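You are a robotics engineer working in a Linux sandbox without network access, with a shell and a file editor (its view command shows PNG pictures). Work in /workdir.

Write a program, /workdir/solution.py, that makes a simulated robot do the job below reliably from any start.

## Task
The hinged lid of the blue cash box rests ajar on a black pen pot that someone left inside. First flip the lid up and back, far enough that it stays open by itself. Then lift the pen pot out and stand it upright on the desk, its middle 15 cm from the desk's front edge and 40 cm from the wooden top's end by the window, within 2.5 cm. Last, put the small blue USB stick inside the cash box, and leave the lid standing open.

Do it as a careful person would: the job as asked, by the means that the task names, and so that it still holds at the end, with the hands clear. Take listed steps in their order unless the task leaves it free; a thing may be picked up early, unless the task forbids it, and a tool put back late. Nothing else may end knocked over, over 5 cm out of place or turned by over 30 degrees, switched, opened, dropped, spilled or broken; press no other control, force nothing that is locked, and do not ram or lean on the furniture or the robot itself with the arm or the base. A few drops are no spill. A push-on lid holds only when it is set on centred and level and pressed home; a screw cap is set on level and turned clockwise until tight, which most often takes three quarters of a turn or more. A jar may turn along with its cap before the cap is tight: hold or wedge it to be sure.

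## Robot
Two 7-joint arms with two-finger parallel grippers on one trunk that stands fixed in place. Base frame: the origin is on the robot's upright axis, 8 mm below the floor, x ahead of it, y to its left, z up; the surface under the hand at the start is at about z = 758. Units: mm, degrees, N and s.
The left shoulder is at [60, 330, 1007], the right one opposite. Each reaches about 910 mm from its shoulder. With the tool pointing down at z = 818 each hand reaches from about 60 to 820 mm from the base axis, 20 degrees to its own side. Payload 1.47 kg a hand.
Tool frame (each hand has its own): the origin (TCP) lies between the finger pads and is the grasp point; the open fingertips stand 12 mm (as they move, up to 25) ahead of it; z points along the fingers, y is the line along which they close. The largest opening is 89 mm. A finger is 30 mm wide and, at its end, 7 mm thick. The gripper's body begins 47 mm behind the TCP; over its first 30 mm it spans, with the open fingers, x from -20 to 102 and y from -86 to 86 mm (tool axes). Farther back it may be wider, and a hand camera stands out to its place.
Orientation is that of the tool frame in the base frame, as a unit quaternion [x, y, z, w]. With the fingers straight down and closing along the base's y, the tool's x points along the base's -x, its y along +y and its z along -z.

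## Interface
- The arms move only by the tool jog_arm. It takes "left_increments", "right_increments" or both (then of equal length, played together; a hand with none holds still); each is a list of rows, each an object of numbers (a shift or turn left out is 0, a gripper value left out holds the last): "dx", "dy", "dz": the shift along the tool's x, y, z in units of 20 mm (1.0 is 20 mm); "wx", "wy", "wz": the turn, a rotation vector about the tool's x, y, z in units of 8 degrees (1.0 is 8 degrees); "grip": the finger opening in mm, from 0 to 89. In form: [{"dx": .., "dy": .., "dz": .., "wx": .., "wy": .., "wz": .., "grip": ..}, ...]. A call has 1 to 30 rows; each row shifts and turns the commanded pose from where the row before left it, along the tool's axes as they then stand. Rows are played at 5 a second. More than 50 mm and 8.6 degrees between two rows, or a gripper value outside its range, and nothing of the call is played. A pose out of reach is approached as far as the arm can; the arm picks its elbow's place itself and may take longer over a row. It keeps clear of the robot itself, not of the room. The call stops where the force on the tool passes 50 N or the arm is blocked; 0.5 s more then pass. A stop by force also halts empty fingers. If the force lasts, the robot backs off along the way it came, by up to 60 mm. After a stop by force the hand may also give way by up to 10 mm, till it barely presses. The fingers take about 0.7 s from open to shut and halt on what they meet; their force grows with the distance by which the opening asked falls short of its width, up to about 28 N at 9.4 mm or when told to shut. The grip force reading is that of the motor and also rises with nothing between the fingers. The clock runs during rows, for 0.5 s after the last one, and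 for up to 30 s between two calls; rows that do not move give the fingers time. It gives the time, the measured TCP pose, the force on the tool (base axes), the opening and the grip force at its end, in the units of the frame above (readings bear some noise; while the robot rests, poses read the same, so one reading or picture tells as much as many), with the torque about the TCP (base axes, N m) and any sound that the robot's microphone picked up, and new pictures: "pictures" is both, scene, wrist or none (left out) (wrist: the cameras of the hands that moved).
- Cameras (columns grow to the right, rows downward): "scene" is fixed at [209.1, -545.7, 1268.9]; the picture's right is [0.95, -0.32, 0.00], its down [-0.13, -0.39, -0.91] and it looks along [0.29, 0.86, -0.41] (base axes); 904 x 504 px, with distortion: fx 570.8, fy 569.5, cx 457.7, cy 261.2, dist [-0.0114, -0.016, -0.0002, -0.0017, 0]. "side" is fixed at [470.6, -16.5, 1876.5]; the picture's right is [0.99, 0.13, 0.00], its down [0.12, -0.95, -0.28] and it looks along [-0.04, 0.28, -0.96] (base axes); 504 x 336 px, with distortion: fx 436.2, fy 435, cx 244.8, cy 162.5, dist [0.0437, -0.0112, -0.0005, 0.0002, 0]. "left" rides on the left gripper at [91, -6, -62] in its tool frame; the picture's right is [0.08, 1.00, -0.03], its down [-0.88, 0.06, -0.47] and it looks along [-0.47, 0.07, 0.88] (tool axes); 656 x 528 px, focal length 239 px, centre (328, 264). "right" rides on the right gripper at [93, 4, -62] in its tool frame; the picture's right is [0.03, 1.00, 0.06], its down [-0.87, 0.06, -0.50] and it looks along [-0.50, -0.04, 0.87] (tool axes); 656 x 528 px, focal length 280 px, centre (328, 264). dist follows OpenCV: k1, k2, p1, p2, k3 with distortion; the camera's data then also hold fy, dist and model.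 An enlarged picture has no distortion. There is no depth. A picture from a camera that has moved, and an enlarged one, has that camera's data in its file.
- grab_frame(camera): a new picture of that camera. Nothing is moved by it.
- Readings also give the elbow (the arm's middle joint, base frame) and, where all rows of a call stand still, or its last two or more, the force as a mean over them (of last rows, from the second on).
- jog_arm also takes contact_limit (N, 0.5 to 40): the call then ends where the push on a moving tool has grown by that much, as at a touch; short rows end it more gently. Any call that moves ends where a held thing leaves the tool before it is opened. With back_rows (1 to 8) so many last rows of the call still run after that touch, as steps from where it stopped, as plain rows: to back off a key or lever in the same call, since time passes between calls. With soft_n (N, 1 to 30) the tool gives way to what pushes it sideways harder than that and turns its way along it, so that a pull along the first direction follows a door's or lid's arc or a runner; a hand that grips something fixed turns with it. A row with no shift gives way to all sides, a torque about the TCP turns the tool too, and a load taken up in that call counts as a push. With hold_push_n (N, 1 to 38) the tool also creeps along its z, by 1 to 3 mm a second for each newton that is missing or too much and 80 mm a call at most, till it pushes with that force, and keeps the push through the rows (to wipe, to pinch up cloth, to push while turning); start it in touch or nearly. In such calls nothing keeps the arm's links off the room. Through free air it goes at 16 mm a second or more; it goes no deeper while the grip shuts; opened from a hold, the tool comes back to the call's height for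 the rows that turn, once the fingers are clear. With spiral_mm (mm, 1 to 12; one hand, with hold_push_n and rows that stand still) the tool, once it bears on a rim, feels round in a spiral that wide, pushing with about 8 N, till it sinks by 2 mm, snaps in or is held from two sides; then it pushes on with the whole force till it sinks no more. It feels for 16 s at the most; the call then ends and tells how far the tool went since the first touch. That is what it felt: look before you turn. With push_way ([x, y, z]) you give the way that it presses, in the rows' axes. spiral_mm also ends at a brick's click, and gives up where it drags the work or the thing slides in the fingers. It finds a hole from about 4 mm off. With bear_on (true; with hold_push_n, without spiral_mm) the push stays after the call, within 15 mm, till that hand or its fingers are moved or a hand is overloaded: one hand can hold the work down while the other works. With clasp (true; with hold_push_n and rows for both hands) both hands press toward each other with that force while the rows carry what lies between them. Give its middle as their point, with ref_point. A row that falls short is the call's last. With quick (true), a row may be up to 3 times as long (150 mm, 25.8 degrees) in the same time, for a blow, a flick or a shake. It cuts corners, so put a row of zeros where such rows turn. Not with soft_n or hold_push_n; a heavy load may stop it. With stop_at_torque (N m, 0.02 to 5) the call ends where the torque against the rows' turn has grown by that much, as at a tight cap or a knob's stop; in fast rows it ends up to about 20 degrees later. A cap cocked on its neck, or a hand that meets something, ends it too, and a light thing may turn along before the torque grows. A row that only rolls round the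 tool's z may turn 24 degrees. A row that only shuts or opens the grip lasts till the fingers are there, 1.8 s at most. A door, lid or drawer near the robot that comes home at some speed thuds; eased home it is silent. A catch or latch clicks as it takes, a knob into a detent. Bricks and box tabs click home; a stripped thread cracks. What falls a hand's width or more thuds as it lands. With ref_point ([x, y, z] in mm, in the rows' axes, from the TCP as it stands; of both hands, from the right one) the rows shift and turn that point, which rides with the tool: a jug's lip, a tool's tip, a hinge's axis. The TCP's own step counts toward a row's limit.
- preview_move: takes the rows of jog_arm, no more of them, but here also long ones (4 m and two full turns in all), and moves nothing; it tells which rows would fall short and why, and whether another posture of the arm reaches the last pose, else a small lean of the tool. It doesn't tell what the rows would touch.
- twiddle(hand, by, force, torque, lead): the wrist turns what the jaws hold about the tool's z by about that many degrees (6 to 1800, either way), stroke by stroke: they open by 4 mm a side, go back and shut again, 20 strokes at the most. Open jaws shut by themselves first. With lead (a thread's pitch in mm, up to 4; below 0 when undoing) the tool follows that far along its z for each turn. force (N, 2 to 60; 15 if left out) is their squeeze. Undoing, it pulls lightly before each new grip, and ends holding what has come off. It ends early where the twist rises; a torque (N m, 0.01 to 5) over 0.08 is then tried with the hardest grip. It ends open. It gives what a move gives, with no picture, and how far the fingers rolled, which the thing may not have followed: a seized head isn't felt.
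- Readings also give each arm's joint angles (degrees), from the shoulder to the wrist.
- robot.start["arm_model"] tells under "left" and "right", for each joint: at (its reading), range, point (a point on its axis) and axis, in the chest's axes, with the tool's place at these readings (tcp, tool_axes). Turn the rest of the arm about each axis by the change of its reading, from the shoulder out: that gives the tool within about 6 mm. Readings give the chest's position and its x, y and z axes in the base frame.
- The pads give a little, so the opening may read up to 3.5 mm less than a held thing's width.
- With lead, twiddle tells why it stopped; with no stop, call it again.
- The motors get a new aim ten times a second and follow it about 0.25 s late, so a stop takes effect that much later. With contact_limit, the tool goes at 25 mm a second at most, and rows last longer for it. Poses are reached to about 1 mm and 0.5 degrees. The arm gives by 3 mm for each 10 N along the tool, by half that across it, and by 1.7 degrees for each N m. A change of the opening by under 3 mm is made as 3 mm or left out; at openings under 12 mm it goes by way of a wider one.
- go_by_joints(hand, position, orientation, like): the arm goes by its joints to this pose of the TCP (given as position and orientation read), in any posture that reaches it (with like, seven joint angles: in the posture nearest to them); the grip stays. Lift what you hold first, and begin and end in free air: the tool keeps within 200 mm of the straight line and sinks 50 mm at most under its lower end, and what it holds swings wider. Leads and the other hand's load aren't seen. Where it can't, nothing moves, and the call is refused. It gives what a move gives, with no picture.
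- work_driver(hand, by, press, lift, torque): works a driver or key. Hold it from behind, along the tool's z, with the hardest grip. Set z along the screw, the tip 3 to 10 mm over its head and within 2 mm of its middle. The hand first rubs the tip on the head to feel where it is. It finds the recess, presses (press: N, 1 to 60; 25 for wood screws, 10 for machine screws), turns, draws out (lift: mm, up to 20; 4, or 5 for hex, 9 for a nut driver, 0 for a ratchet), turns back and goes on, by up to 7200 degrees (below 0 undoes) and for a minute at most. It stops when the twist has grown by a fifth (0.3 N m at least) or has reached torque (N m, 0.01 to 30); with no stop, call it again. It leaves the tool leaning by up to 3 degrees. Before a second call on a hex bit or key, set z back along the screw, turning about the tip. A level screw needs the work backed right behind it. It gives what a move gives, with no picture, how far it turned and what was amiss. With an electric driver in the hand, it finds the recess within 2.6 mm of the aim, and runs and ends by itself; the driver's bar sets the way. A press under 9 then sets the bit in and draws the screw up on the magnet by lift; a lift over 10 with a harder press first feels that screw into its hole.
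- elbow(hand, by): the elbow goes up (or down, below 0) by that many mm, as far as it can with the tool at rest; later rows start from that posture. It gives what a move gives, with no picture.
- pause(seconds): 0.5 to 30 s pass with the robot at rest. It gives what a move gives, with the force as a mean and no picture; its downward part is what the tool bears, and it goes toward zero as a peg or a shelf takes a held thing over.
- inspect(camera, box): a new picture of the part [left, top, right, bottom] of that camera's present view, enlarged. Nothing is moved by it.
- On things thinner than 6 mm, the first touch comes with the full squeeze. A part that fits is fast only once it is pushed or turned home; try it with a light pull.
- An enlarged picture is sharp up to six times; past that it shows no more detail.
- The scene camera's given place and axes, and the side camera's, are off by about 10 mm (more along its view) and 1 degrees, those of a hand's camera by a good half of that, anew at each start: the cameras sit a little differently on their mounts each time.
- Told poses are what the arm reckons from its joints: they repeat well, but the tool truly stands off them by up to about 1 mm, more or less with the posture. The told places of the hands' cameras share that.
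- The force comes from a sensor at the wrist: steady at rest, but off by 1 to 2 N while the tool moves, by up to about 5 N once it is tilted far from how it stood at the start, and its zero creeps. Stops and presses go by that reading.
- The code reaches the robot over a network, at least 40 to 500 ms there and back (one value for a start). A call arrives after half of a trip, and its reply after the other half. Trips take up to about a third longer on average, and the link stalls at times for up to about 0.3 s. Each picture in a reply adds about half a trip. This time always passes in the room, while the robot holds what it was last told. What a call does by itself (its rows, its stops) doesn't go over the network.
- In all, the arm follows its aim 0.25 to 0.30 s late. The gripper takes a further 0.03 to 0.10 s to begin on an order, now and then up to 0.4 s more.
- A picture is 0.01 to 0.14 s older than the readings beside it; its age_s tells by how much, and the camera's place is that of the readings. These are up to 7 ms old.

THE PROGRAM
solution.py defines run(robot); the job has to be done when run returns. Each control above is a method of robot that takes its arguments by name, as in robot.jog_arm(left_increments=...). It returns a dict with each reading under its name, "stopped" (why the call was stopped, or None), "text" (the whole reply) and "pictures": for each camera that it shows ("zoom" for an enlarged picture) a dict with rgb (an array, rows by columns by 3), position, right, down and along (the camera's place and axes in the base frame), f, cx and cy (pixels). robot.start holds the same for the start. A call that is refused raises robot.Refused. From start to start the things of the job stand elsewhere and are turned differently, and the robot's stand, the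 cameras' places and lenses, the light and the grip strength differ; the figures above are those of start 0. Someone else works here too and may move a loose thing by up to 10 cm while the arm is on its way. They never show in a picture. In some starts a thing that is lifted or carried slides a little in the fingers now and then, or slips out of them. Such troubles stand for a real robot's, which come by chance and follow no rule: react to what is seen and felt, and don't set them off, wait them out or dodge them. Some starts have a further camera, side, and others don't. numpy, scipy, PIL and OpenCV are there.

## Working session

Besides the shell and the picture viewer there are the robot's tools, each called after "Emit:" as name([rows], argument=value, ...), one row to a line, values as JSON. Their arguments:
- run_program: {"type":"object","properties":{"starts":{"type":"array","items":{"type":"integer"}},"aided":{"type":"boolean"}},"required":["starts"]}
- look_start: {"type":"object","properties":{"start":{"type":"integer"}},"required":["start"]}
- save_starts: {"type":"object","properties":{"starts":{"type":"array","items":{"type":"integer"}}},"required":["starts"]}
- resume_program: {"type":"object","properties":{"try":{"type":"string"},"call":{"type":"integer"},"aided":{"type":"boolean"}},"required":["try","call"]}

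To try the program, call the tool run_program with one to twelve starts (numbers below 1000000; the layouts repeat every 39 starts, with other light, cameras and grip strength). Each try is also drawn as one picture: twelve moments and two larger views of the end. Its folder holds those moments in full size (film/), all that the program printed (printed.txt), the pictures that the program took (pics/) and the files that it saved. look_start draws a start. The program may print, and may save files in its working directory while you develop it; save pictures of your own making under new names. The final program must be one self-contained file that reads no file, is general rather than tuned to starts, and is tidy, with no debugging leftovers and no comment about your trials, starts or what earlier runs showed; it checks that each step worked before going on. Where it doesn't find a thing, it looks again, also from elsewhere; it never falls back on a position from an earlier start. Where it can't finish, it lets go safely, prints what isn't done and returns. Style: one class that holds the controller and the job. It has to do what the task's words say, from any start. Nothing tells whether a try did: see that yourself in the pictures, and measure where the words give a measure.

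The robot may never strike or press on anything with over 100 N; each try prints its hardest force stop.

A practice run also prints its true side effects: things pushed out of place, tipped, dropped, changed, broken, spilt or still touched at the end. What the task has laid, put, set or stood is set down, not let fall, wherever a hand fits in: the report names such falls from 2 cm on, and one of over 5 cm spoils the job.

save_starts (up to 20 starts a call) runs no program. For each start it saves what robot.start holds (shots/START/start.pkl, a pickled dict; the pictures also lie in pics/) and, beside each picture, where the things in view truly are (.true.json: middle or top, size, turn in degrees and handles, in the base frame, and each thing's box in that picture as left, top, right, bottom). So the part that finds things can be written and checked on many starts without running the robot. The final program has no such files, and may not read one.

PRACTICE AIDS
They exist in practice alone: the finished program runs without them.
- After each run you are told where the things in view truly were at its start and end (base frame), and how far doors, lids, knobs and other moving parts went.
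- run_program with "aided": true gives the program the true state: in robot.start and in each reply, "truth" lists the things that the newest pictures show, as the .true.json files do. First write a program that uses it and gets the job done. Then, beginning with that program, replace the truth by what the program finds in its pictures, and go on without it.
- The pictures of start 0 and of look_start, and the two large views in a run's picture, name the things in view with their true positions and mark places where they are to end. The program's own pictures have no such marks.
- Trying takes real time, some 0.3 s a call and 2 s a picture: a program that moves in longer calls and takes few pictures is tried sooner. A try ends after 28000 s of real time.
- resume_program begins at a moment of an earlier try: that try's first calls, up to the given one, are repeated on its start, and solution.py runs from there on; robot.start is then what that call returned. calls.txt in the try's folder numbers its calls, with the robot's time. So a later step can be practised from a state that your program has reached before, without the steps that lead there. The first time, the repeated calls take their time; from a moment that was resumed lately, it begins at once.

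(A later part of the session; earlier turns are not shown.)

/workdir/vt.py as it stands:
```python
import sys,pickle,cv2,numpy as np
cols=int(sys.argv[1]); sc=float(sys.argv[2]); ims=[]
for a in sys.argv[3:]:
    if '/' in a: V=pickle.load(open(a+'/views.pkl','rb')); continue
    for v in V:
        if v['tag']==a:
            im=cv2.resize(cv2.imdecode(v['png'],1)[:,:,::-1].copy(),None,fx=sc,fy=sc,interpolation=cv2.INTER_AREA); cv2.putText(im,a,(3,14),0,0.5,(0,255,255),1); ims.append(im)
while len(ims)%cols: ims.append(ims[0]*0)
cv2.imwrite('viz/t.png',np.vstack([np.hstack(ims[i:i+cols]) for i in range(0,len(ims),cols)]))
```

Emit:
run_program(starts=[0,2,3,6,7,9,11,20,24], aided=true)

```text
start 0: the program ran to its end; ended at 177 s after 98 calls; force stops 0; side effects: none; picture: runs/007_start0/film.png
truly, at the start (base frame, mm): cash box lid middle [483.0, 39.0, 862.0], turned to 19.3 degrees (shut 0.0, open 105.0); pen pot middle [434.0, 40.0, 815.0], turned -92.0 degrees; left desk end top [612.0, 483.0, 758.0], turned -95.0 degrees; usb stick middle [327.0, -16.0, 763.0], turned 21.0 degrees; cash box key middle [367.0, 42.0, 791.0], turned to 0.0 degrees (shut 0.0, open 90.0); cash box middle [473.0, 39.0, 784.0], turned -92.0 degrees
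truly, at the end (base frame, mm): cash box lid middle [603.0, 35.0, 892.0], turned to 105.0 degrees (shut 0.0, open 105.0); pen pot middle [480.0, 345.0, 811.0], turned -90.0 degrees; left desk end top [612.0, 483.0, 758.0], turned -95.0 degrees; usb stick middle [463.0, 19.0, 767.0], turned 89.0 degrees; cash box top [473.0, 39.0, 762.0], turned -92.0 degrees; grey stapler lever middle [409.0, -617.0, 802.0], turned to -0.0 degrees (shut 0.0, open 10.0); grey stapler middle [402.0, -616.0, 774.0], turned -103.0 degrees; order form bottom sheet middle [651.0, -332.0, 758.0], its own corners [[556.0, -246.0, 758.0], [537.0, -392.0, 758.0], [745.0, -419.0, 758.0], [764.0, -272.0, 758.0]], 100% lying open; order form top sheet middle [654.0, -329.0, 758.0], its own corners [[562.0, -239.0, 758.0], [539.0, -386.0, 758.0], [746.0, -418.0, 758.0], [769.0, -272.0, 758.0]], 100% lying open; delivery note middle [642.0, -528.0, 758.0], its own corners [[537.0, -455.0, 758.0], [537.0, -603.0, 758.0], [747.0, -602.0, 758.0], [747.0, -454.0, 758.0]], 100% lying open
truly, parts that move: cash box lid turns from 0 (shut) to 105 (open) degrees: 19.3 at the start, 19.3 to 105 on the way, 105 at the end; cash box key turns from 0 (shut) to 90 (open) degrees: 0 at the start, 0 to 0 on the way, 0 at the end; grey stapler lever turns from 0 (shut) to 10 (open) degrees: -0 at the start, -0 to -0 on the way, -0 at the end; grey stapler magazine turns from 0 (shut) to 6 (open) degrees: 0 at the start, 0 to 0 on the way, 0 at the end; grey stapler tray slides from 0 (shut) to 82 (open) mm: 0.2 at the start, 0.2 to 0.2 on the way, 0.2 at the end; drawer key turns from 0 (shut) to 90 (open) degrees: 0 at the start, 0 to 0 on the way, 0 at the end; top drawer slides from 0 (shut) to 350 (open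) mm: 0 at the start, 0 to 0 on the way, 0 at the end
Done: the lid stands open, the pen pot is on its place, the stick is in the box.

start 2: the program ran to its end; ended at 292 s after 146 calls; force stops 0; side effects: none; picture: runs/007_start2/film.png
truly, at the start (base frame, mm): cash box lid middle [462.0, 40.0, 850.0], turned to 14.2 degrees (shut 0.0, open 105.0); pen pot middle [423.0, 42.0, 804.0], turned -94.0 degrees; left desk end top [584.0, 470.0, 752.0], turned -94.0 degrees; usb stick middle [357.0, -380.0, 757.0], turned 142.0 degrees; cash box top [457.0, 40.0, 756.0], turned -94.0 degrees; cash box key middle [351.0, 47.0, 785.0], turned to 0.0 degrees (shut 0.0, open 90.0); cash box middle [457.0, 40.0, 779.0], turned -94.0 degrees
truly, at the end (base frame, mm): cash box lid middle [586.0, 31.0, 886.0], turned to 105.0 degrees (shut 0.0, open 105.0); pen pot middle [452.0, 332.0, 800.0], turned -90.0 degrees; left desk end top [584.0, 470.0, 752.0], turned -94.0 degrees; usb stick middle [445.0, 6.0, 761.0], turned -94.0 degrees; cash box top [457.0, 40.0, 756.0], turned -94.0 degrees; grey stapler release button middle [289.0, -599.0, 768.0], slid to -0.0 (shut 0.0, open 3.0); order form bottom sheet middle [631.0, -345.0, 752.0], its own corners [[535.0, -259.0, 752.0], [518.0, -406.0, 752.0], [726.0, -431.0, 752.0], [744.0, -284.0, 752.0]], 100% lying open; order form top sheet middle [634.0, -341.0, 753.0], its own corners [[541.0, -253.0, 753.0], [519.0, -399.0, 753.0], [727.0, -429.0, 753.0], [749.0, -283.0, 753.0]], 100% lying open; grey stapler lever middle [333.0, -663.0, 796.0], turned to -0.0 degrees (shut 0.0, open 10.0); grey stapler tray middle [335.0, -666.0, 779.0], slid to 0.2 (shut 0.0, open 82.0); grey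 stapler middle [328.0, -656.0, 768.0], turned -145.0 degrees; delivery note middle [624.0, -541.0, 752.0], its own corners [[518.0, -468.0, 752.0], [520.0, -616.0, 752.0], [730.0, -613.0, 753.0], [728.0, -466.0, 752.0]], 100% lying open
truly, parts that move: cash box lid turns from 0 (shut) to 105 (open) degrees: 14.2 at the start, 14.2 to 105 on the way, 105 at the end; cash box key turns from 0 (shut) to 90 (open) degrees: 0 at the start, 0 to 0 on the way, 0 at the end; grey stapler release button slides from 0 (shut) to 3 (open) mm: -0 at the start, -0 to -0 on the way, -0 at the end; grey stapler lever turns from 0 (shut) to 10 (open) degrees: -0 at the start, -0 to -0 on the way, -0 at the end; grey stapler tray slides from 0 (shut) to 82 (open) mm: 0.2 at the start, 0.2 to 0.2 on the way, 0.2 at the end; grey stapler magazine turns from 0 (shut) to 6 (open) degrees: 0 at the start, 0 to 0 on the way, 0 at the end; drawer key turns from 0 (shut) to 90 (open) degrees: 0 at the start, 0 to 0 on the way, 0 at the end; top drawer slides from 0 (shut) to 350 (open) mm: 0 at the start, 0 to 0 on the way, 0 at the end
Done: the lid stands open, the pen pot is on its place, the stick is in the box.

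start 3: the program ran to its end; ended at 227 s after 131 calls; force stops 0; side effects: none; picture: runs/007_start3/film.png
truly, at the start (base frame, mm): cash box lid middle [495.0, 22.0, 842.0], turned to 11.3 degrees (shut 0.0, open 105.0); pen pot middle [456.0, 17.0, 798.0], turned -82.0 degrees; left desk end top [567.0, 479.0, 748.0], turned -86.0 degrees; usb stick middle [571.0, -175.0, 753.0], turned 154.0 degrees; cash box top [491.0, 22.0, 752.0], turned -83.0 degrees; cash box key middle [387.0, 8.0, 781.0], turned to 0.0 degrees (shut 0.0, open 90.0); cash box middle [491.0, 22.0, 775.0], turned -83.0 degrees
truly, at the end (base frame, mm): cash box lid middle [620.0, 38.0, 883.0], turned to 105.0 degrees (shut 0.0, open 105.0); pen pot middle [454.0, 328.0, 794.0], turned -82.0 degrees; left desk end top [567.0, 479.0, 748.0], turned -86.0 degrees; usb stick middle [486.0, -4.0, 757.0], turned -82.0 degrees; cash box top [491.0, 21.0, 753.0], turned -82.0 degrees; grey stapler lever middle [516.0, -622.0, 792.0], turned to -0.0 degrees (shut 0.0, open 10.0); grey stapler tray middle [518.0, -619.0, 775.0], slid to 0.2 (shut 0.0, open 82.0); grey stapler middle [512.0, -629.0, 764.0], turned -28.0 degrees
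truly, parts that move: cash box lid turns from 0 (shut) to 105 (open) degrees: 11.3 at the start, 11.2 to 105 on the way, 105 at the end; cash box key turns from 0 (shut) to 90 (open) degrees: 0 at the start, 0 to 0 on the way, 0 at the end; grey stapler lever turns from 0 (shut) to 10 (open) degrees: -0 at the start, -0 to -0 on the way, -0 at the end; grey stapler tray slides from 0 (shut) to 82 (open) mm: 0.2 at the start, 0.2 to 0.2 on the way, 0.2 at the end; grey stapler magazine turns from 0 (shut) to 6 (open) degrees: 0 at the start, 0 to 0 on the way, 0 at the end; desk lamp switch slides from 0 (shut) to 2 (open) mm: -0 at the start, -0 to -0 on the way, -0 at the end; top drawer slides from 0 (shut) to 350 (open) mm: 0 at the start, 0 to 0 on the way, 0 at the end
Done: the lid stands open, the pen pot is on its place, the stick is in the box.

start 6: the program ran to its end; ended at 205 s after 114 calls; force stops 0; side effects: none; picture: runs/007_start6/film.png
truly, at the start (base frame, mm): cash box lid middle [388.0, 133.0, 837.0], turned to 13.3 degrees (shut 0.0, open 105.0); pen pot middle [352.0, 127.0, 792.0], turned -80.0 degrees; left desk end top [452.0, 578.0, 741.0], turned -86.0 degrees; usb stick middle [415.0, -218.0, 745.0], turned -150.0 degrees; cash box key middle [279.0, 113.0, 774.0], turned to 0.0 degrees (shut 0.0, open 90.0); cash box middle [383.0, 132.0, 767.0], turned -79.0 degrees
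truly, at the end (base frame, mm): cash box lid middle [510.0, 156.0, 875.0], turned to 105.0 degrees (shut 0.0, open 105.0); pen pot middle [343.0, 423.0, 788.0], turned -79.0 degrees; left desk end top [452.0, 578.0, 741.0], turned -86.0 degrees; usb stick middle [380.0, 103.0, 749.0], turned -80.0 degrees; grey stapler lever middle [399.0, -599.0, 785.0], turned to -0.0 degrees (shut 0.0, open 10.0); grey stapler middle [391.0, -600.0, 757.0], turned -88.0 degrees; delivery note middle [645.0, -415.0, 741.0], its own corners [[529.0, -360.0, 741.0], [553.0, -506.0, 741.0], [760.0, -471.0, 741.0], [736.0, -325.0, 741.0]], 100% lying open; order form bottom sheet middle [621.0, -221.0, 741.0], its own corners [[514.0, -150.0, 741.0], [519.0, -298.0, 741.0], [729.0, -291.0, 741.0], [724.0, -143.0, 741.0]], 100% lying open; order form top sheet middle [624.0, -216.0, 741.0], its own corners [[518.0, -143.0, 742.0], [520.0, -291.0, 741.0], [730.0, -290.0, 741.0], [728.0, -142.0, 741.0]], 100% lying open
truly, parts that move: cash box lid turns from 0 (shut) to 105 (open) degrees: 13.3 at the start, 13.3 to 105 on the way, 105 at the end; cash box key turns from 0 (shut) to 90 (open) degrees: 0 at the start, 0 to 0 on the way, 0 at the end; grey stapler lever turns from 0 (shut) to 10 (open) degrees: -0 at the start, -0 to -0 on the way, -0 at the end; grey stapler magazine turns from 0 (shut) to 6 (open) degrees: 0 at the start, 0 to 0 on the way, 0 at the end; grey stapler tray slides from 0 (shut) to 82 (open) mm: 0.2 at the start, 0.2 to 0.2 on the way, 0.2 at the end
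Done: the lid stands open, the pen pot is on its place, the stick is in the box.

start 7: the program ran to its end; ended at 205 s after 99 calls; force stops 0; side effects: none; picture: runs/007_start7/film.png
truly, at the start (base frame, mm): cash box lid middle [497.0, -101.0, 857.0], turned to 19.0 degrees (shut 0.0, open 105.0); pen pot middle [453.0, -97.0, 808.0], turned -96.0 degrees; left desk end top [630.0, 328.0, 753.0], turned -96.0 degrees; usb stick middle [386.0, -514.0, 757.0], turned 19.0 degrees; cash box top [487.0, -100.0, 757.0], turned -95.0 degrees; cash box key middle [382.0, -91.0, 786.0], turned to 0.0 degrees (shut 0.0, open 90.0); cash box middle [487.0, -100.0, 779.0], turned -95.0 degrees
truly, at the end (base frame, mm): cash box lid middle [616.0, -111.0, 887.0], turned to 105.0 degrees (shut 0.0, open 105.0); pen pot middle [494.0, 193.0, 804.0], turned -93.0 degrees; left desk end top [630.0, 328.0, 753.0], turned -96.0 degrees; usb stick middle [477.0, -123.0, 761.0], turned 85.0 degrees; cash box top [487.0, -100.0, 757.0], turned -95.0 degrees; cash box key middle [382.0, -91.0, 786.0], turned to 0.0 degrees (shut 0.0, open 90.0); order form bottom sheet middle [651.0, -488.0, 753.0], its own corners [[558.0, -399.0, 753.0], [536.0, -546.0, 753.0], [744.0, -577.0, 753.0], [766.0, -431.0, 753.0]], 100% lying open; order form top sheet middle [655.0, -485.0, 753.0], its own corners [[564.0, -393.0, 753.0], [538.0, -539.0, 753.0], [745.0, -576.0, 753.0], [771.0, -430.0, 753.0]], 100% lying open; cash box middle [487.0, -100.0, 779.0], turned -95.0 degrees; invoice bottom sheet middle [676.0, -300.0, 753.0], its own corners [[573.0, -223.0, 753.0], [569.0, -371.0, 753.0], [779.0, -377.0, 753.0], [783.0, -229.0, 753.0]], 100%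 lying open; invoice top sheet middle [680.0, -296.0, 753.0], its own corners [[579.0, -217.0, 753.0], [571.0, -364.0, 753.0], [780.0, -376.0, 753.0], [788.0, -228.0, 753.0]], 100% lying open
truly, parts that move: cash box lid turns from 0 (shut) to 105 (open) degrees: 19 at the start, 19 to 105 on the way, 105 at the end; cash box key turns from 0 (shut) to 90 (open) degrees: 0 at the start, 0 to 0 on the way, 0 at the end; grey stapler lever turns from 0 (shut) to 10 (open) degrees: -0 at the start, -0 to -0 on the way, -0 at the end; grey stapler tray slides from 0 (shut) to 82 (open) mm: 0.2 at the start, 0.2 to 0.2 on the way, 0.2 at the end; grey stapler magazine turns from 0 (shut) to 6 (open) degrees: 0 at the start, 0 to 0 on the way, 0 at the end; grey stapler release button slides from 0 (shut) to 3 (open) mm: -0 at the start, -0 to -0 on the way, -0 at the end; letter scale tare button slides from 0 (shut) to 2 (open) mm: -0 at the start, -0 to -0 on the way, -0 at the end
Done: the lid stands open, the pen pot is on its place, the stick is in the box.

start 9: the program ran to its end; ended at 185 s after 98 calls; force stops 0; side effects: none; picture: runs/007_start9/film.png
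truly, at the start (base frame, mm): cash box lid middle [521.0, 46.0, 857.0], turned to 17.5 degrees (shut 0.0, open 105.0); pen pot middle [478.0, 54.0, 811.0], turned -101.0 degrees; left desk end top [660.0, 480.0, 755.0], turned -95.0 degrees; usb stick middle [385.0, -119.0, 760.0], turned 6.0 degrees; cash box key middle [409.0, 67.0, 788.0], turned to 0.0 degrees (shut 0.0, open 90.0); cash box middle [512.0, 48.0, 782.0], turned -101.0 degrees
truly, at the end (base frame, mm): cash box lid middle [640.0, 23.0, 889.0], turned to 105.0 degrees (shut 0.0, open 105.0); pen pot middle [526.0, 349.0, 806.0], turned -100.0 degrees; left desk end top [660.0, 480.0, 755.0], turned -95.0 degrees; usb stick middle [499.0, 24.0, 764.0], turned 79.0 degrees; cash box top [512.0, 48.0, 759.0], turned -101.0 degrees; grey stapler lever middle [398.0, -684.0, 799.0], turned to -0.0 degrees (shut 0.0, open 10.0); grey stapler middle [392.0, -680.0, 771.0], turned -122.0 degrees; order form bottom sheet middle [692.0, -335.0, 756.0], its own corners [[598.0, -248.0, 756.0], [578.0, -394.0, 756.0], [786.0, -423.0, 756.0], [806.0, -276.0, 756.0]], 100% lying open
truly, parts that move: cash box lid turns from 0 (shut) to 105 (open) degrees: 17.5 at the start, 17.5 to 105 on the way, 105 at the end; cash box key turns from 0 (shut) to 90 (open) degrees: 0 at the start, 0 to 0 on the way, 0 at the end; grey stapler lever turns from 0 (shut) to 10 (open) degrees: -0 at the start, -0 to -0 on the way, -0 at the end; grey stapler magazine turns from 0 (shut) to 6 (open) degrees: 0 at the start, 0 to 0 on the way, 0 at the end; grey stapler tray slides from 0 (shut) to 82 (open) mm: 0.2 at the start, 0.2 to 0.2 on the way, 0.2 at the end
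Done: the lid stands open, the pen pot is on its place, the stick is in the box.

start 11: the program ran to its end; ended at 153 s after 83 calls; force stops 0; side effects: none; picture: runs/007_start11/film.png
truly, at the start (base frame, mm): cash box lid middle [460.0, 89.0, 839.0], turned to 11.6 degrees (shut 0.0, open 105.0); pen pot middle [426.0, 88.0, 795.0], turned -88.0 degrees; left desk end top [553.0, 534.0, 746.0], turned -88.0 degrees; usb stick middle [321.0, -32.0, 750.0], turned 4.0 degrees; cash box key middle [350.0, 87.0, 778.0], turned to 0.0 degrees (shut 0.0, open 90.0); cash box middle [456.0, 89.0, 772.0], turned -89.0 degrees
truly, at the end (base frame, mm): cash box lid middle [460.0, 88.0, 839.0], turned to 11.5 degrees (shut 0.0, open 105.0); left desk end top [553.0, 534.0, 746.0], turned -88.0 degrees; usb stick middle [321.0, -32.0, 750.0], turned 4.0 degrees; cash box middle [456.0, 88.0, 772.0], turned -89.0 degrees; cash box key middle [350.0, 87.0, 778.0], turned to 0.0 degrees (shut 0.0, open 90.0); invoice bottom sheet middle [686.0, -81.0, 746.0], its own corners [[573.0, -20.0, 746.0], [590.0, -167.0, 746.0], [799.0, -143.0, 746.0], [782.0, 4.0, 746.0]], 100% lying open; invoice top sheet middle [689.0, -77.0, 746.0], its own corners [[578.0, -12.0, 746.0], [591.0, -160.0, 746.0], [800.0, -142.0, 746.0], [787.0, 6.0, 746.0]], 100% lying open
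truly, parts that move: cash box lid turns from 0 (shut) to 105 (open) degrees: 11.6 at the start, 11.5 to 25.1 on the way, 11.5 at the end; cash box key turns from 0 (shut) to 90 (open) degrees: 0 at the start, 0 to 0 on the way, 0 at the end; grey stapler lever turns from 0 (shut) to 10 (open) degrees: -0 at the start, -0 to -0 on the way, -0 at the end; grey stapler tray slides from 0 (shut) to 82 (open) mm: 0.2 at the start, 0.2 to 0.2 on the way, 0.2 at the end; grey stapler magazine turns from 0 (shut) to 6 (open) degrees: 0 at the start, 0 to 0 on the way, 0 at the end
Not done: open the lid; stand the pen pot on its place; put the USB stick into the box; confirm that everything stayed in place. Reason: the lid does not stay open

start 20: the program ran to its end; ended at 181 s after 98 calls; force stops 0; side effects: none; picture: runs/007_start20/film.png
truly, at the start (base frame, mm): cash box lid middle [455.0, -30.0, 854.0], turned to 18.8 degrees (shut 0.0, open 105.0); pen pot middle [412.0, -35.0, 805.0], turned -84.0 degrees; left desk end top [498.0, 435.0, 750.0], turned -84.0 degrees; usb stick middle [443.0, -212.0, 755.0], turned 124.0 degrees; cash box key middle [341.0, -42.0, 783.0], turned to 0.0 degrees (shut 0.0, open 90.0); cash box middle [446.0, -31.0, 776.0], turned -84.0 degrees
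truly, at the end (base frame, mm): cash box lid middle [575.0, -17.0, 884.0], turned to 105.0 degrees (shut 0.0, open 105.0); pen pot middle [395.0, 274.0, 801.0], turned -83.0 degrees; left desk end top [498.0, 435.0, 750.0], turned -84.0 degrees; usb stick middle [439.0, -44.0, 759.0], turned 96.0 degrees; cash box top [446.0, -31.0, 754.0], turned -84.0 degrees; grey stapler lever middle [445.0, -702.0, 794.0], turned to -0.0 degrees (shut 0.0, open 10.0); order form bottom sheet middle [694.0, -357.0, 750.0], its own corners [[584.0, -291.0, 750.0], [594.0, -438.0, 750.0], [804.0, -424.0, 750.0], [794.0, -277.0, 750.0]], 100% lying open
truly, parts that move: cash box lid turns from 0 (shut) to 105 (open) degrees: 18.8 at the start, 18.8 to 105 on the way, 105 at the end; cash box key turns from 0 (shut) to 90 (open) degrees: 0 at the start, 0 to 0 on the way, 0 at the end; grey stapler release button slides from 0 (shut) to 3 (open) mm: -0 at the start, -0 to -0 on the way, -0 at the end; grey stapler lever turns from 0 (shut) to 10 (open) degrees: -0 at the start, -0 to -0 on the way, -0 at the end; grey stapler magazine turns from 0 (shut) to 6 (open) degrees: 0 at the start, 0 to 0 on the way, 0 at the end; grey stapler tray slides from 0 (shut) to 82 (open) mm: 0.2 at the start, 0.2 to 0.2 on the way, 0.2 at the end; desk lamp switch slides from 0 (shut) to 2 (open) mm: -0 at the start, -0 to -0 on the way, -0 at the end; top drawer slides from 0 (shut) to 350 (open) mm: 0 at the start, 0 to 0 on the way, 0 at the end
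Done: the lid stands open, the pen pot is on its place, the stick is in the box.

start 24: the program ran to its end; ended at 220 s after 115 calls; force stops 0; side effects: none; picture: runs/007_start24/film.png
truly, at the start (base frame, mm): cash box lid middle [421.0, -41.0, 860.0], turned to 16.5 degrees (shut 0.0, open 105.0); pen pot middle [383.0, -42.0, 812.0], turned -87.0 degrees; left desk end top [529.0, 399.0, 759.0], turned -91.0 degrees; usb stick middle [333.0, -491.0, 764.0], turned 108.0 degrees; cash box top [414.0, -41.0, 763.0], turned -88.0 degrees; cash box key middle [309.0, -45.0, 792.0], turned to 0.0 degrees (shut 0.0, open 90.0); cash box middle [414.0, -41.0, 786.0], turned -88.0 degrees
truly, at the end (base frame, mm): cash box lid middle [544.0, -37.0, 893.0], turned to 105.0 degrees (shut 0.0, open 105.0); pen pot middle [405.0, 259.0, 808.0], turned -87.0 degrees; left desk end top [529.0, 399.0, 759.0], turned -91.0 degrees; usb stick middle [405.0, -68.0, 768.0], turned 92.0 degrees; cash box top [414.0, -41.0, 763.0], turned -88.0 degrees; order form bottom sheet middle [625.0, -412.0, 760.0], its own corners [[525.0, -332.0, 760.0], [516.0, -480.0, 760.0], [726.0, -492.0, 760.0], [734.0, -344.0, 760.0]], 100% lying open; order form top sheet middle [628.0, -408.0, 760.0], its own corners [[530.0, -325.0, 760.0], [517.0, -473.0, 760.0], [727.0, -490.0, 760.0], [739.0, -343.0, 760.0]], 100% lying open; invoice bottom sheet middle [633.0, -222.0, 760.0], its own corners [[523.0, -155.0, 760.0], [533.0, -302.0, 760.0], [742.0, -289.0, 760.0], [733.0, -141.0, 760.0]], 100% lying open; invoice top sheet middle [636.0, -218.0, 760.0], its own corners [[528.0, -148.0, 760.0], [534.0, -296.0, 760.0], [744.0, -288.0, 760.0],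 [738.0, -140.0, 760.0]], 100% lying open
truly, parts that move: cash box lid turns from 0 (shut) to 105 (open) degrees: 16.5 at the start, 16.5 to 105 on the way, 105 at the end; cash box key turns from 0 (shut) to 90 (open) degrees: 0 at the start, 0 to 0 on the way, 0 at the end; drawer key turns from 0 (shut) to 90 (open) degrees: 0 at the start, 0 to 0 on the way, 0 at the end; top drawer slides from 0 (shut) to 350 (open) mm: 0 at the start, 0 to 0 on the way, 0 at the end; grey stapler lever turns from 0 (shut) to 10 (open) degrees: -0 at the start, -0 to -0 on the way, -0 at the end; grey stapler release button slides from 0 (shut) to 3 (open) mm: -0 at the start, -0 to -0 on the way, -0 at the end; grey stapler magazine turns from 0 (shut) to 6 (open) degrees: 0 at the start, 0 to 0 on the way, 0 at the end; grey stapler tray slides from 0 (shut) to 82 (open) mm: 0.2 at the start, 0.2 to 0.2 on the way, 0.2 at the end
Done: the lid stands open, the pen pot is on its place, the stick is in the box.
```

```bash
cd /workdir && python3 summ.py runs/007_*; sed -n '/> swing_lid/,$p' runs/007_start11/log.txt | cut -c1-200 | head -40
```

```text
0 : z-0.4 box(-1,-0,20) goal(0,-2) stick(-5,-1,-1)31 swing_lid box(-0,0,106) pot(0,1,0,-2)67 grip_pot+ #54t set_down+ pot(0,-1,2,-6)78 stick(-6,-0,-1)33/3 (False,0,0,0) #73t grip_stick+ #77t set_down+ stick_in(1,2,1)11/43 box(-1,-0,105) stick_in(2,2,1)7/41 pot(-0,-2,2,-1)78 | ez 1173.0 J4 156.0 F 1
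11 : z+0.6 box(-0,-1,11) goal(2,0) stick(-6,2,-2)34 swing_lid #32SLIP box(-1,0,12) swing_lid #48SLIP box(-1,0,12) swing_lid SHORT box(-1,1,12) swing_lid #73SLIP box(-1,-0,12)     raise RuntimeError("the lid does not stay open") RuntimeError: the lid does not stay open let_go | ez 1181.0 J4 156.0 F 5
2 : z+1.7 box(-1,1,14) goal(-1,2) stick(-0,-2,-1)28 swing_lid box(0,0,106) pot(-2,2,0,-3)64 grip_pot+ #54t set_down+ pot(-0,0,2,-1)77 stick(-9,-1,-1)34/0 (False,0,0,0) #73t grip_stick+ #76SLIP set_down-FAIL stick(-3,-1,1)33/0 (False,0,0,0) #89t grip_stick+ #92SLIP set_down-FAIL stick(-6,-0,0)34/0 (False,0,0,0) #105t grip_stick+ #108SLIP set_down-FAIL stick(-8,-0,0)33/0 (False,0,0,0) #121t grip_stick+ #125t set_down+ stick_in(-1,-0,2)5/49 box(-0,0,106) stick_in(-0,-0,2)5/49 pot(-0,1,2,-4)76 | ez 1249.0 J4 163.0 F 1
20 : z-2.4 box(-2,-0,19) goal(2,-1) stick(-8,1,0)31 swing_lid box(-1,1,106) pot(0,2,1,-0)60 grip_pot+ #54t set_down+ pot(-2,2,2,-14)76 stick(-11,1,-0)32/0 (False,0,0,0) #73t grip_stick+ #77t set_down+ stick_in(3,2,1)5/24 box(-0,-1,106) stick_in(3,2,2)5/27 pot(-1,1,2,-9)75 | ez 1269.0 J4 160.0 F 1
24 : z-2.1 box(-0,1,17) goal(-1,5) stick(3,0,-2)24 swing_lid box(1,0,106) pot(0,0,1,-1)66 grip_pot+ #54t set_down+ pot(-1,1,2,-5)78 stick(-1,0,0)30/0 (False,0,0,0) #74t grip_stick+ #77SLIP set_down-FAIL stick(2,-0,-1)30/0 (False,0,0,0) #90t grip_stick+ #94t set_down+ stick_in(2,-0,0)10/18 box(1,-0,106) stick_in(3,0,-1)8/19 pot(-1,1,2,-5)77 | ez 1140.0 J4 160.0 F 1
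3 : z-0.8 box(-0,-1,12) goal(-2,3) stick(2,1,-1)33 swing_lid #32SLIP box(-0,-2,12) swing_lid #48SLIP box(-0,-2,12) swing_lid box(1,-2,106) pot(1,0,2,-4)61 grip_pot+ #86t set_down+ pot(0,-1,3,-5)77 stick(-1,1,-1)38/0 (False,0,0,0) #105t grip_stick+ #110t set_down+ stick_in(2,1,-0)6/44 box(0,-2,106) stick_in(1,0,1)6/35 pot(0,0,3,-10)78 | ez 1127.0 J4 166.0 F 2
6 : z+0.1 box(-1,-1,14) goal(3,-2) stick(-7,-1,0)31 swing_lid #32SLIP box(-1,-1,14) swing_lid box(-0,-0,106) pot(1,1,0,-9)52 grip_pot+ #70t set_down+ pot(1,-1,2,-2)66 stick(-3,0,-0)39/0 (False,0,0,0) #89t grip_stick+ #93t set_down+ stick_in(0,-1,3)11/30 box(-0,-0,106) stick_in(1,-0,2)11/30 pot(1,-1,2,-2)65 | ez 1177.0 J4 168.0 F 3
7 : z+2.7 box(-2,-0,19) goal(0,-1) stick(0,2,-0)29 swing_lid box(-2,-1,106) pot(-1,2,2,-6)63 grip_pot+ #54t set_down+ pot(1,0,2,-2)75 stick(-2,0,-1)36/0 (False,0,0,0) #74t grip_stick+ #78t set_down+ stick_in(0,1,1)8/44 box(-2,0,106) stick_in(3,1,0)8/44 pot(0,-0,2,0)76 | ez 1211.0 J4 149.0 F 3
9 : z-1.9 box(-0,0,18) goal(-1,5) stick(2,1,-1)30 swing_lid box(1,0,106) pot(-0,2,2,-6)61 grip_pot+ #54t set_down+ pot(0,-0,3,-7)78 stick(2,1,-0)33/7 (False,0,0,0) #73t grip_stick+ #77t set_down+ stick_in(-8,-3,-10)8/19 box(1,1,106) stick_in(-8,-3,-10)6/18 pot(1,-0,3,-7)78 | ez 1186.0 J4 141.0 F 1
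> swing_lid
 #27 j r 14  t 52.9 [313.1   5.1 964.1] F [-0.1  0.  -0.3] w 88.8 J [ 10 -28  49 142  -4  42 -29] ez 1282  
 #28 j r 1  t 54.5 [315.2   5.1 965.4] F [-0.2  0.  -0.3] w 60.0 J [ 11 -28  48 142  -4  42 -30] ez 1283  
 #29 preview every row is in reach
 #30 j r 5  t 56.7 [352.9   7.  876.1] F [-0.1  0.3  0.1] w 60.0 J [-23 -50  90 153 -18   8   3] ez 1197  
 #31 j r 2 6 t 59.4 [388.6   5.9 848.7] F [-0.2 -0.1 -0.3] w 60.0 J [-37 -52  98 150 -19   0   4] ez 1181  
 #32 j r 28 12 t 61.6 [397.5   7.2 885.4] F [-2.8  0.5 -1.5] w 38.1 J [-34 -39  89 148 -22   7  -6] ez 1235 stopped in row 5 (right hand): the held thing left the tool; the commanded pose is now the m
 #33 j r 4 24 t 64.4 [386.5   6.5 856.2] F [-4.5 -0.2  0.2] w 38.7 J [-35 -51  96 151 -19   1   3] ez 1188  
 #34 j r 1 12 t 65.5 [390.3   6.2 849.4] F [0. 0. 0.] w 59.5 J [-37 -52  98 150 -19   0   4] ez 1183  
 #35 j r 2 12 t 68.2 [352.3   6.  874.2] F [ 0.3 -0.1 -0.5] w 59.5 J [-23 -49  90 153 -18   8   3] ez 1198  
 #36 j r 5  t 70.1 [314.1   6.4 965.7] F [ 0.2  0.2 -0.4] w 59.5 J [ 12 -27  48 142  -5  42 -28] ez 1283  
< swing_lid None ERR  cpu 0.0
 #37 j r 13  t 73.9 [ 449.1   87.7 1026.5] F [ 0.4  0.4 -0.2] w 59.5 J [ 16  23  40  82 -15  80 -89] ez 1261  
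 #38 j r 3  t 75.8 [ 448.7   88.1 1026.5] F [ 0.1  0.1 -0.5] w 88.3 J [ 16  23  40  82 -15  80 -88] ez 1261  
  view 10 right [ 448.7   88.1 1026.5  -35.    -0.1    0.1]
 #40 j r 7  t 78.7 [ 458.1   -1.8 1026.6] F [ 0.1  0.1 -0.4] w 88.3 J [ 10   8  32  99  -4  74 -47] ez 1291  
 #41 j r 3  t 80.2 [ 458.1   -1.7 1026.7] F [ 0.1  0.  -0.4] w 88.3 J [ 10   8  32  98  -4  74 -47] ez 1291  
  view 11 right [ 458.1   -1.7 1026.7  -90.     0.1   -0.1]
> measure_box
< measure_box True ERR (array([540.4,  89.5,   0.5,  12. ,   1. ]), array([-0.6,  0.5]), 11.6) cpu 0.2
> swing_lid
 #43 j r 7  t 83.2 [312.8  20.1 965.3] F [-0.3  0.1  0. ] w 88.3 J [ 13 -23  47 140  -9  43 -24] ez 1291  
 #44 j r 1  t 84.9 [314.9  19.8 965.8] F [ 0.1  0.2 -0.5] w 59.5 J [ 13 -23  48 139 -10  43 -24] ez 1291  
 #45 preview every row is in reach
 #46 j r 5  t 87.0 [353.   19.8 877.8] F [ 0.   0.  -0.4] w 59.5 J [-25 -44  89 149 -35  12  15] ez 1220  
 #47 j r 2 6 t 89.7 [388.1  22.2 852.7] F [-0.4 -0.1  0. ] w 59.5 J [-38 -48  96 146 -36   4  16] ez 1198  
 #48 j r 28 12 t 91.7 [395.   19.8 880.2] F [-2.6 -0.2 -1.5] w 38.4 J [-37 -37  91 145 -37   9   8] ez 1242 stopped in row 4 (right hand): the held thing left the tool; the commanded pose is now the m
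 #49 j r 3 24 t 93.5 [386.3  21.4 858.2] F [-1.8  1.1 -2.1] w 38.4 J [-38 -46  95 147 -36   5  15] ez 1209  
 #50 j r 1 12 t 94.8 [389.9  19.3 852. ] F [ 0.  -0.3 -0.1] w 59.5 J [-39 -48  97 146 -36   4  16] ez 1198  
 #51 j r 2 12 t 97.5 [351.3  19.8 878.1] F [-0.4  0.3 -0.3] w 59.5 J [-25 -44  89 150 -35  12  15] ez 1218  
 #52 j r 5  t 99.4 [314.5  20.7 965.1] F [-0.2  0.2 -0.3] w 59.5 J [ 14 -22  46 139 -11  43 -23] ez 1292  
< swing_lid None ERR  cpu 0.0
 #53 j r 13  t 102.9 [ 446.5   89.3 1025.8] F [-0.6 -0.7 -1. ] w 59.5 J [ 18  23  38  83 -14  80 -89] ez 1262  
 #54 j r 3  t 104.9 [ 447.2   89.1 1026.5] F [-0.1  0.1  0.1] w 88.3 J [ 18  22  38  83 -13  80 -89] ez 1262  
  view 12 right [ 447.2   89.1 1026.5  -35.1   -0.     0.4]
 #56 j r 7  t 107.7 [ 456.9   -1.5 1026.3] F [0.1 0.4 0. ] w 88.8 J [ 12   8  30  99  -4  74 -47] ez 1291  
 #57 j r 3  t 109.1 [ 456.8   -1.4 1026.6] F [ 0.   0.  -0.1] w 88.8 J [ 12   8  30  99  -4  74 -47] ez 1291  
  view 13 right [ 456.8   -1.4 1026.6  -90.     0.    -0.2]
> measure_box
< measure_box True ERR (array([540.7,  89.4,   0.5,  12. ,   1. ]), array([-1.3,  0.4]), 11.6) cpu 0.2
```

View /workdir/runs/007_start11/film.png

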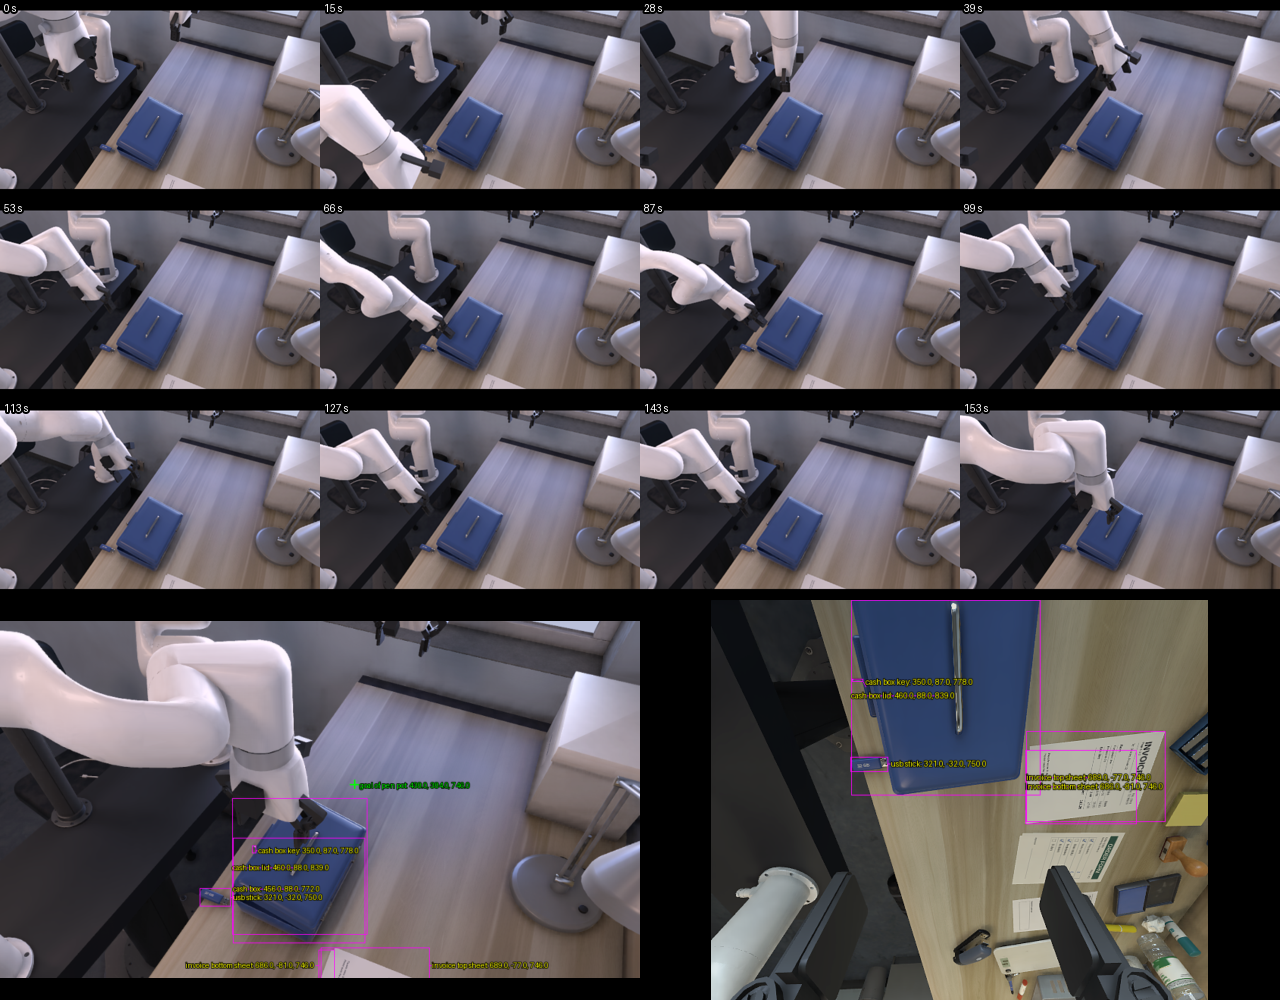

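```bash
cd /workdir && for r in runs/007_start2 runs/007_start24; do sed -n '/> grip_pot/,/< carry_pot/p;/> grip_stick/,/< carry_stick/p' $r/log.txt | grep '#' | sed 's/J \[.*\] ez [0-9]*//' | cut -c1-150; echo; done
```

```text
 #49 j l 8  t 101.8 [384.   46.5 895.7] F [-0.2 -0.1 -0.1] w 88.8   
 #50 j l 1  t 103.3 [384.4  47.8 895.9] F [-0.1 -0.1 -0.3] w 36.0   
 #51 j l 2 6 t 106.1 [385.2  46.7 846.7] F [-0.2 -0.1 -0.1] w 36.0   
 #52 j l 2  t 107.7 [385.2  46.8 846.7] F [-0.2  0.1  0. ] w 6.8   
 #53 j l 21  t 112.7 [414.7 336.4 867.8] F [-0.1  0.1 -1.2] w 6.8   
 #54 j l 17 3 t 116.4 [415.3 335.8 843.4] F [-0.4  0.1  0.5] w 6.8  stopped in row 15 (left hand): the force on the tool changed by as much as was ask
 #55 j l 2  t 117.8 [415.3 335.8 843.4] F [-0.3 -0.1 -0.2] w 27.2   
 #56 j l 5  t 119.6 [415.3 336.5 893.3] F [-0.1 -0.2 -0.2] w 27.2   
 #70 j r 13  t 143.0 [ 365.2 -385.2  847.4] F [ 0.  -0.2 -0.1] w 88.8   
 #71 j r 1  t 144.5 [ 365.3 -385.3  847.7] F [ 0.  -0.5  0.1] w 36.0   
 #72 j r 2 6 t 147.8 [ 364.7 -384.5  786.7] F [ 0.3 -0.5  0.3] w 36.0   
 #73 j r 7 3 t 149.9 [ 364.6 -384.2  777.1] F [-0.6 -0.7  0.7] w 36.0  stopped in row 7 (right hand): the force on the tool changed by as much as was 
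 #74 j r 1  t 150.9 [ 364.8 -384.7  777.9] F [-0.3 -0.1  0. ] w 36.0   
 #75 j r 2  t 152.5 [ 365.  -384.8  778. ] F [-0.1 -0.4  0.2] w 18.5   
 #76 j r 27  t 154.2 [ 378.4 -379.2  845.9] F [-0.1 -0.5 -0.1] w 0.0  stopped in row 6 (right hand): the held thing left the tool; the commanded pose 
 #77 j r 2  t 155.6 [ 378.6 -379.2  846. ] F [-0.4 -0.5 -0.2] w 20.0   
 #78 j r 5  t 157.4 [ 378.3 -379.   896.4] F [ 0.1 -0.3  0.2] w 20.0   
 #86 j r 22  t 172.9 [ 357.2 -379.4  847.6] F [-0.2 -0.4 -0.1] w 88.8   
 #87 j r 1  t 173.9 [ 357.5 -378.3  847.7] F [ 0.1 -0.3 -0.1] w 35.2   
 #88 j r 2 6 t 177.2 [ 358.  -377.6  785.8] F [ 0.2 -0.4 -0.3] w 35.2   
 #89 j r 7 3 t 179.4 [ 358.4 -377.5  777. ] F [ 0.1 -0.7  0.7] w 35.2  stopped in row 7 (right hand): the force on the tool changed by as much as was 
 #90 j r 1  t 180.4 [ 357.7 -378.4  778.2] F [ 0.1 -0.3  0.1] w 35.2   
 #91 j r 2  t 182.0 [ 357.7 -378.4  778.1] F [ 0.2 -0.4  0.1] w 18.5   
 #92 j r 30  t 183.4 [ 357.3 -378.1  843.5] F [ 0.  -0.1 -0.2] w 0.0  stopped in row 4 (right hand): the held thing left the tool; the commanded pose 
 #93 j r 2  t 184.8 [ 357.4 -378.2  843.2] F [ 0.2 -0.5 -0.1] w 20.0   
 #94 j r 5  t 186.6 [ 356.4 -378.1  894.1] F [-0.1 -0.1 -0.3] w 20.0   
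 #102 j r 22  t 206.4 [ 360.8 -380.2  847.3] F [ 0.4 -0.2  0. ] w 88.8   
 #103 j r 1  t 208.0 [ 361.  -380.7  848.5] F [-0.1 -0.4 -0.1] w 35.5   
 #104 j r 2 6 t 211.3 [ 359.8 -380.   785.3] F [-0.3 -0.4  0. ] w 35.5   
 #105 j r 7 3 t 213.4 [ 359.9 -379.7  776.8] F [-0.2 -0.5  0.4] w 35.5  stopped in row 7 (right hand): the force on the tool changed by as much as was
 #106 j r 1  t 214.4 [ 361.2 -380.3  778. ] F [-0.2 -0.1 -0.1] w 35.5   
 #107 j r 2  t 215.8 [ 360.7 -381.2  778. ] F [ 0.  -0.4  0. ] w 18.5   
 #108 j r 30  t 219.9 [ 389.4 -211.7  846.6] F [ 0.  -0.3 -0.3] w 0.0  stopped in row 17 (right hand): the held thing left the tool; the commanded pos
 #109 j r 2  t 221.3 [ 389.9 -211.6  846.9] F [ 0.1 -0.3 -0.1] w 20.0   
 #110 j r 5  t 223.2 [ 389.4 -211.9  896.6] F [ 0.  -0.5 -0.2] w 20.0   
 #118 j r 13  t 239.2 [ 395.6 -236.5  848.3] F [-0.2 -0.3  0. ] w 88.8   
 #119 j r 1  t 240.8 [ 394.8 -237.7  847.2] F [ 0.  -0.3  0. ] w 35.5   
 #120 j r 2 6 t 244.0 [ 395.3 -237.6  786.6] F [ 0.1 -0.2  0.1] w 35.5   
 #121 j r 7 3 t 246.1 [ 395.5 -237.3  776.8] F [-0.1 -0.5  0.1] w 35.5  stopped in row 7 (right hand): the force on the tool changed by as much as was
 #122 j r 1  t 247.1 [ 395.5 -237.4  778. ] F [-0.1 -0.4 -0.2] w 35.5   
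 #123 j r 2  t 248.7 [ 395.5 -237.5  778. ] F [-0.2 -0.3  0.2] w 18.5   
 #124 j r 22  t 253.9 [445.9  15.3 795. ] F [-0.3  0.  -0.3] w 18.5   
 #125 j r 10 3 t 256.4 [446.2  16.  785.6] F [ 0.  -0.4  0.1] w 18.5  stopped in row 8 (right hand): the force on the tool changed by as much as was a
 #126 j r 2  t 258.1 [445.7  15.1 785.7] F [-0.1 -0.3  0. ] w 38.5   
 #127 j r 5  t 259.9 [445.2  16.6 835.9] F [-0.2 -0.4 -0.2] w 38.5   

 #49 j l 8  t 95.8 [343.  -42.7 907.2] F [ 0.2  0.  -0.2] w 88.8   
 #50 j l 1  t 97.3 [344.1 -42.4 906.5] F [ 0.2 -0.2  0.2] w 36.0   
 #51 j l 2 6 t 100.0 [343.5 -42.9 856.4] F [0.1 0.  0.2] w 36.0   
 #52 j l 2  t 101.6 [343.4 -43.1 856.7] F [ 0.1 -0.2  0.3] w 7.2   
 #53 j l 21  t 106.6 [365.2 258.3 878. ] F [ 0.5  0.  -1. ] w 7.2   
 #54 j l 17 3 t 110.5 [366.1 258.6 852.7] F [-0.1  0.1  0.9] w 7.2  stopped in row 16 (left hand): the force on the tool changed by as much as was ask
 #55 j l 2  t 111.8 [366.1 258.6 852.7] F [ 0.2 -0.1  0.3] w 27.6   
 #56 j l 5  t 113.6 [364.9 258.5 903.1] F [ 0.1 -0.1  0.1] w 27.6   
 #71 j r 9  t 138.6 [ 332.4 -493.4  850.9] F [ 0.3 -0.3 -0.2] w 88.8   
 #72 j r 1  t 140.1 [ 333.7 -491.3  851. ] F [ 0.3 -0.3  0. ] w 36.0   
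 #73 j r 2 6 t 143.4 [ 331.8 -492.   789.1] F [ 0.3 -0.2 -0.2] w 36.0   
 #74 j r 7 3 t 145.1 [ 332.7 -492.1  784.2] F [ 0.3 -0.2  0.2] w 36.0  stopped in row 5 (right hand): the force on the tool changed by as much as was 
 #75 j r 1  t 146.1 [ 332.7 -491.8  785.2] F [ 0.1 -0.4 -0.2] w 36.0   
 #76 j r 2  t 147.7 [ 332.7 -491.9  785.2] F [ 0.2 -0.3 -0.2] w 16.8   
 #77 j r 30  t 149.1 [ 334.4 -492.   853.3] F [ 0.2 -0.2  0.1] w 0.0  stopped in row 5 (right hand): the held thing left the tool; the commanded pose 
 #78 j r 2  t 150.5 [ 334.5 -491.9  853.4] F [ 0.3 -0.2 -0.1] w 20.0   
 #79 j r 5  t 152.3 [ 334.3 -492.   903. ] F [ 0.4 -0.3  0. ] w 20.0   
 #87 j r 10  t 166.4 [ 336.3 -493.5  850.7] F [ 0.2 -0.1 -0.1] w 88.8   
 #88 j r 1  t 167.9 [ 336.8 -493.2  851. ] F [ 0.1 -0.2 -0.2] w 35.6   
 #89 j r 2 6 t 171.2 [ 335.2 -492.9  789.6] F [ 0.2 -0.2 -0.1] w 35.6   
 #90 j r 7 3 t 172.8 [ 335.6 -492.4  784.2] F [ 0.1 -0.1  0. ] w 35.6  stopped in row 5 (right hand): the force on the tool changed by as much as was 
 #91 j r 1  t 173.9 [ 336.1 -493.4  785.3] F [ 0.2 -0.1 -0.1] w 35.6   
 #92 j r 2  t 175.4 [ 336.2 -493.3  785.2] F [ 0.2 -0.2 -0.1] w 16.8   
 #93 j r 29  t 182.0 [407.  -66.6 803.8] F [ 0.1 -0.2  0. ] w 16.8   
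 #94 j r 11 3 t 184.6 [407.4 -66.1 792.5] F [ 0.3 -0.4  0.5] w 16.8  stopped in row 9 (right hand): the force on the tool changed by as much as was as
 #95 j r 2  t 186.1 [407.4 -66.1 792.5] F [ 0.3 -0.2 -0.1] w 36.9   
 #96 j r 5  t 187.9 [406.9 -67.1 842.9] F [ 0.3 -0.3 -0.3] w 36.9   
```

```bash
cd /workdir && python3 vt.py 2 1 runs/007_start6 v14 v15 runs/007_start20 v16 v17
```

```text
(no output)
```

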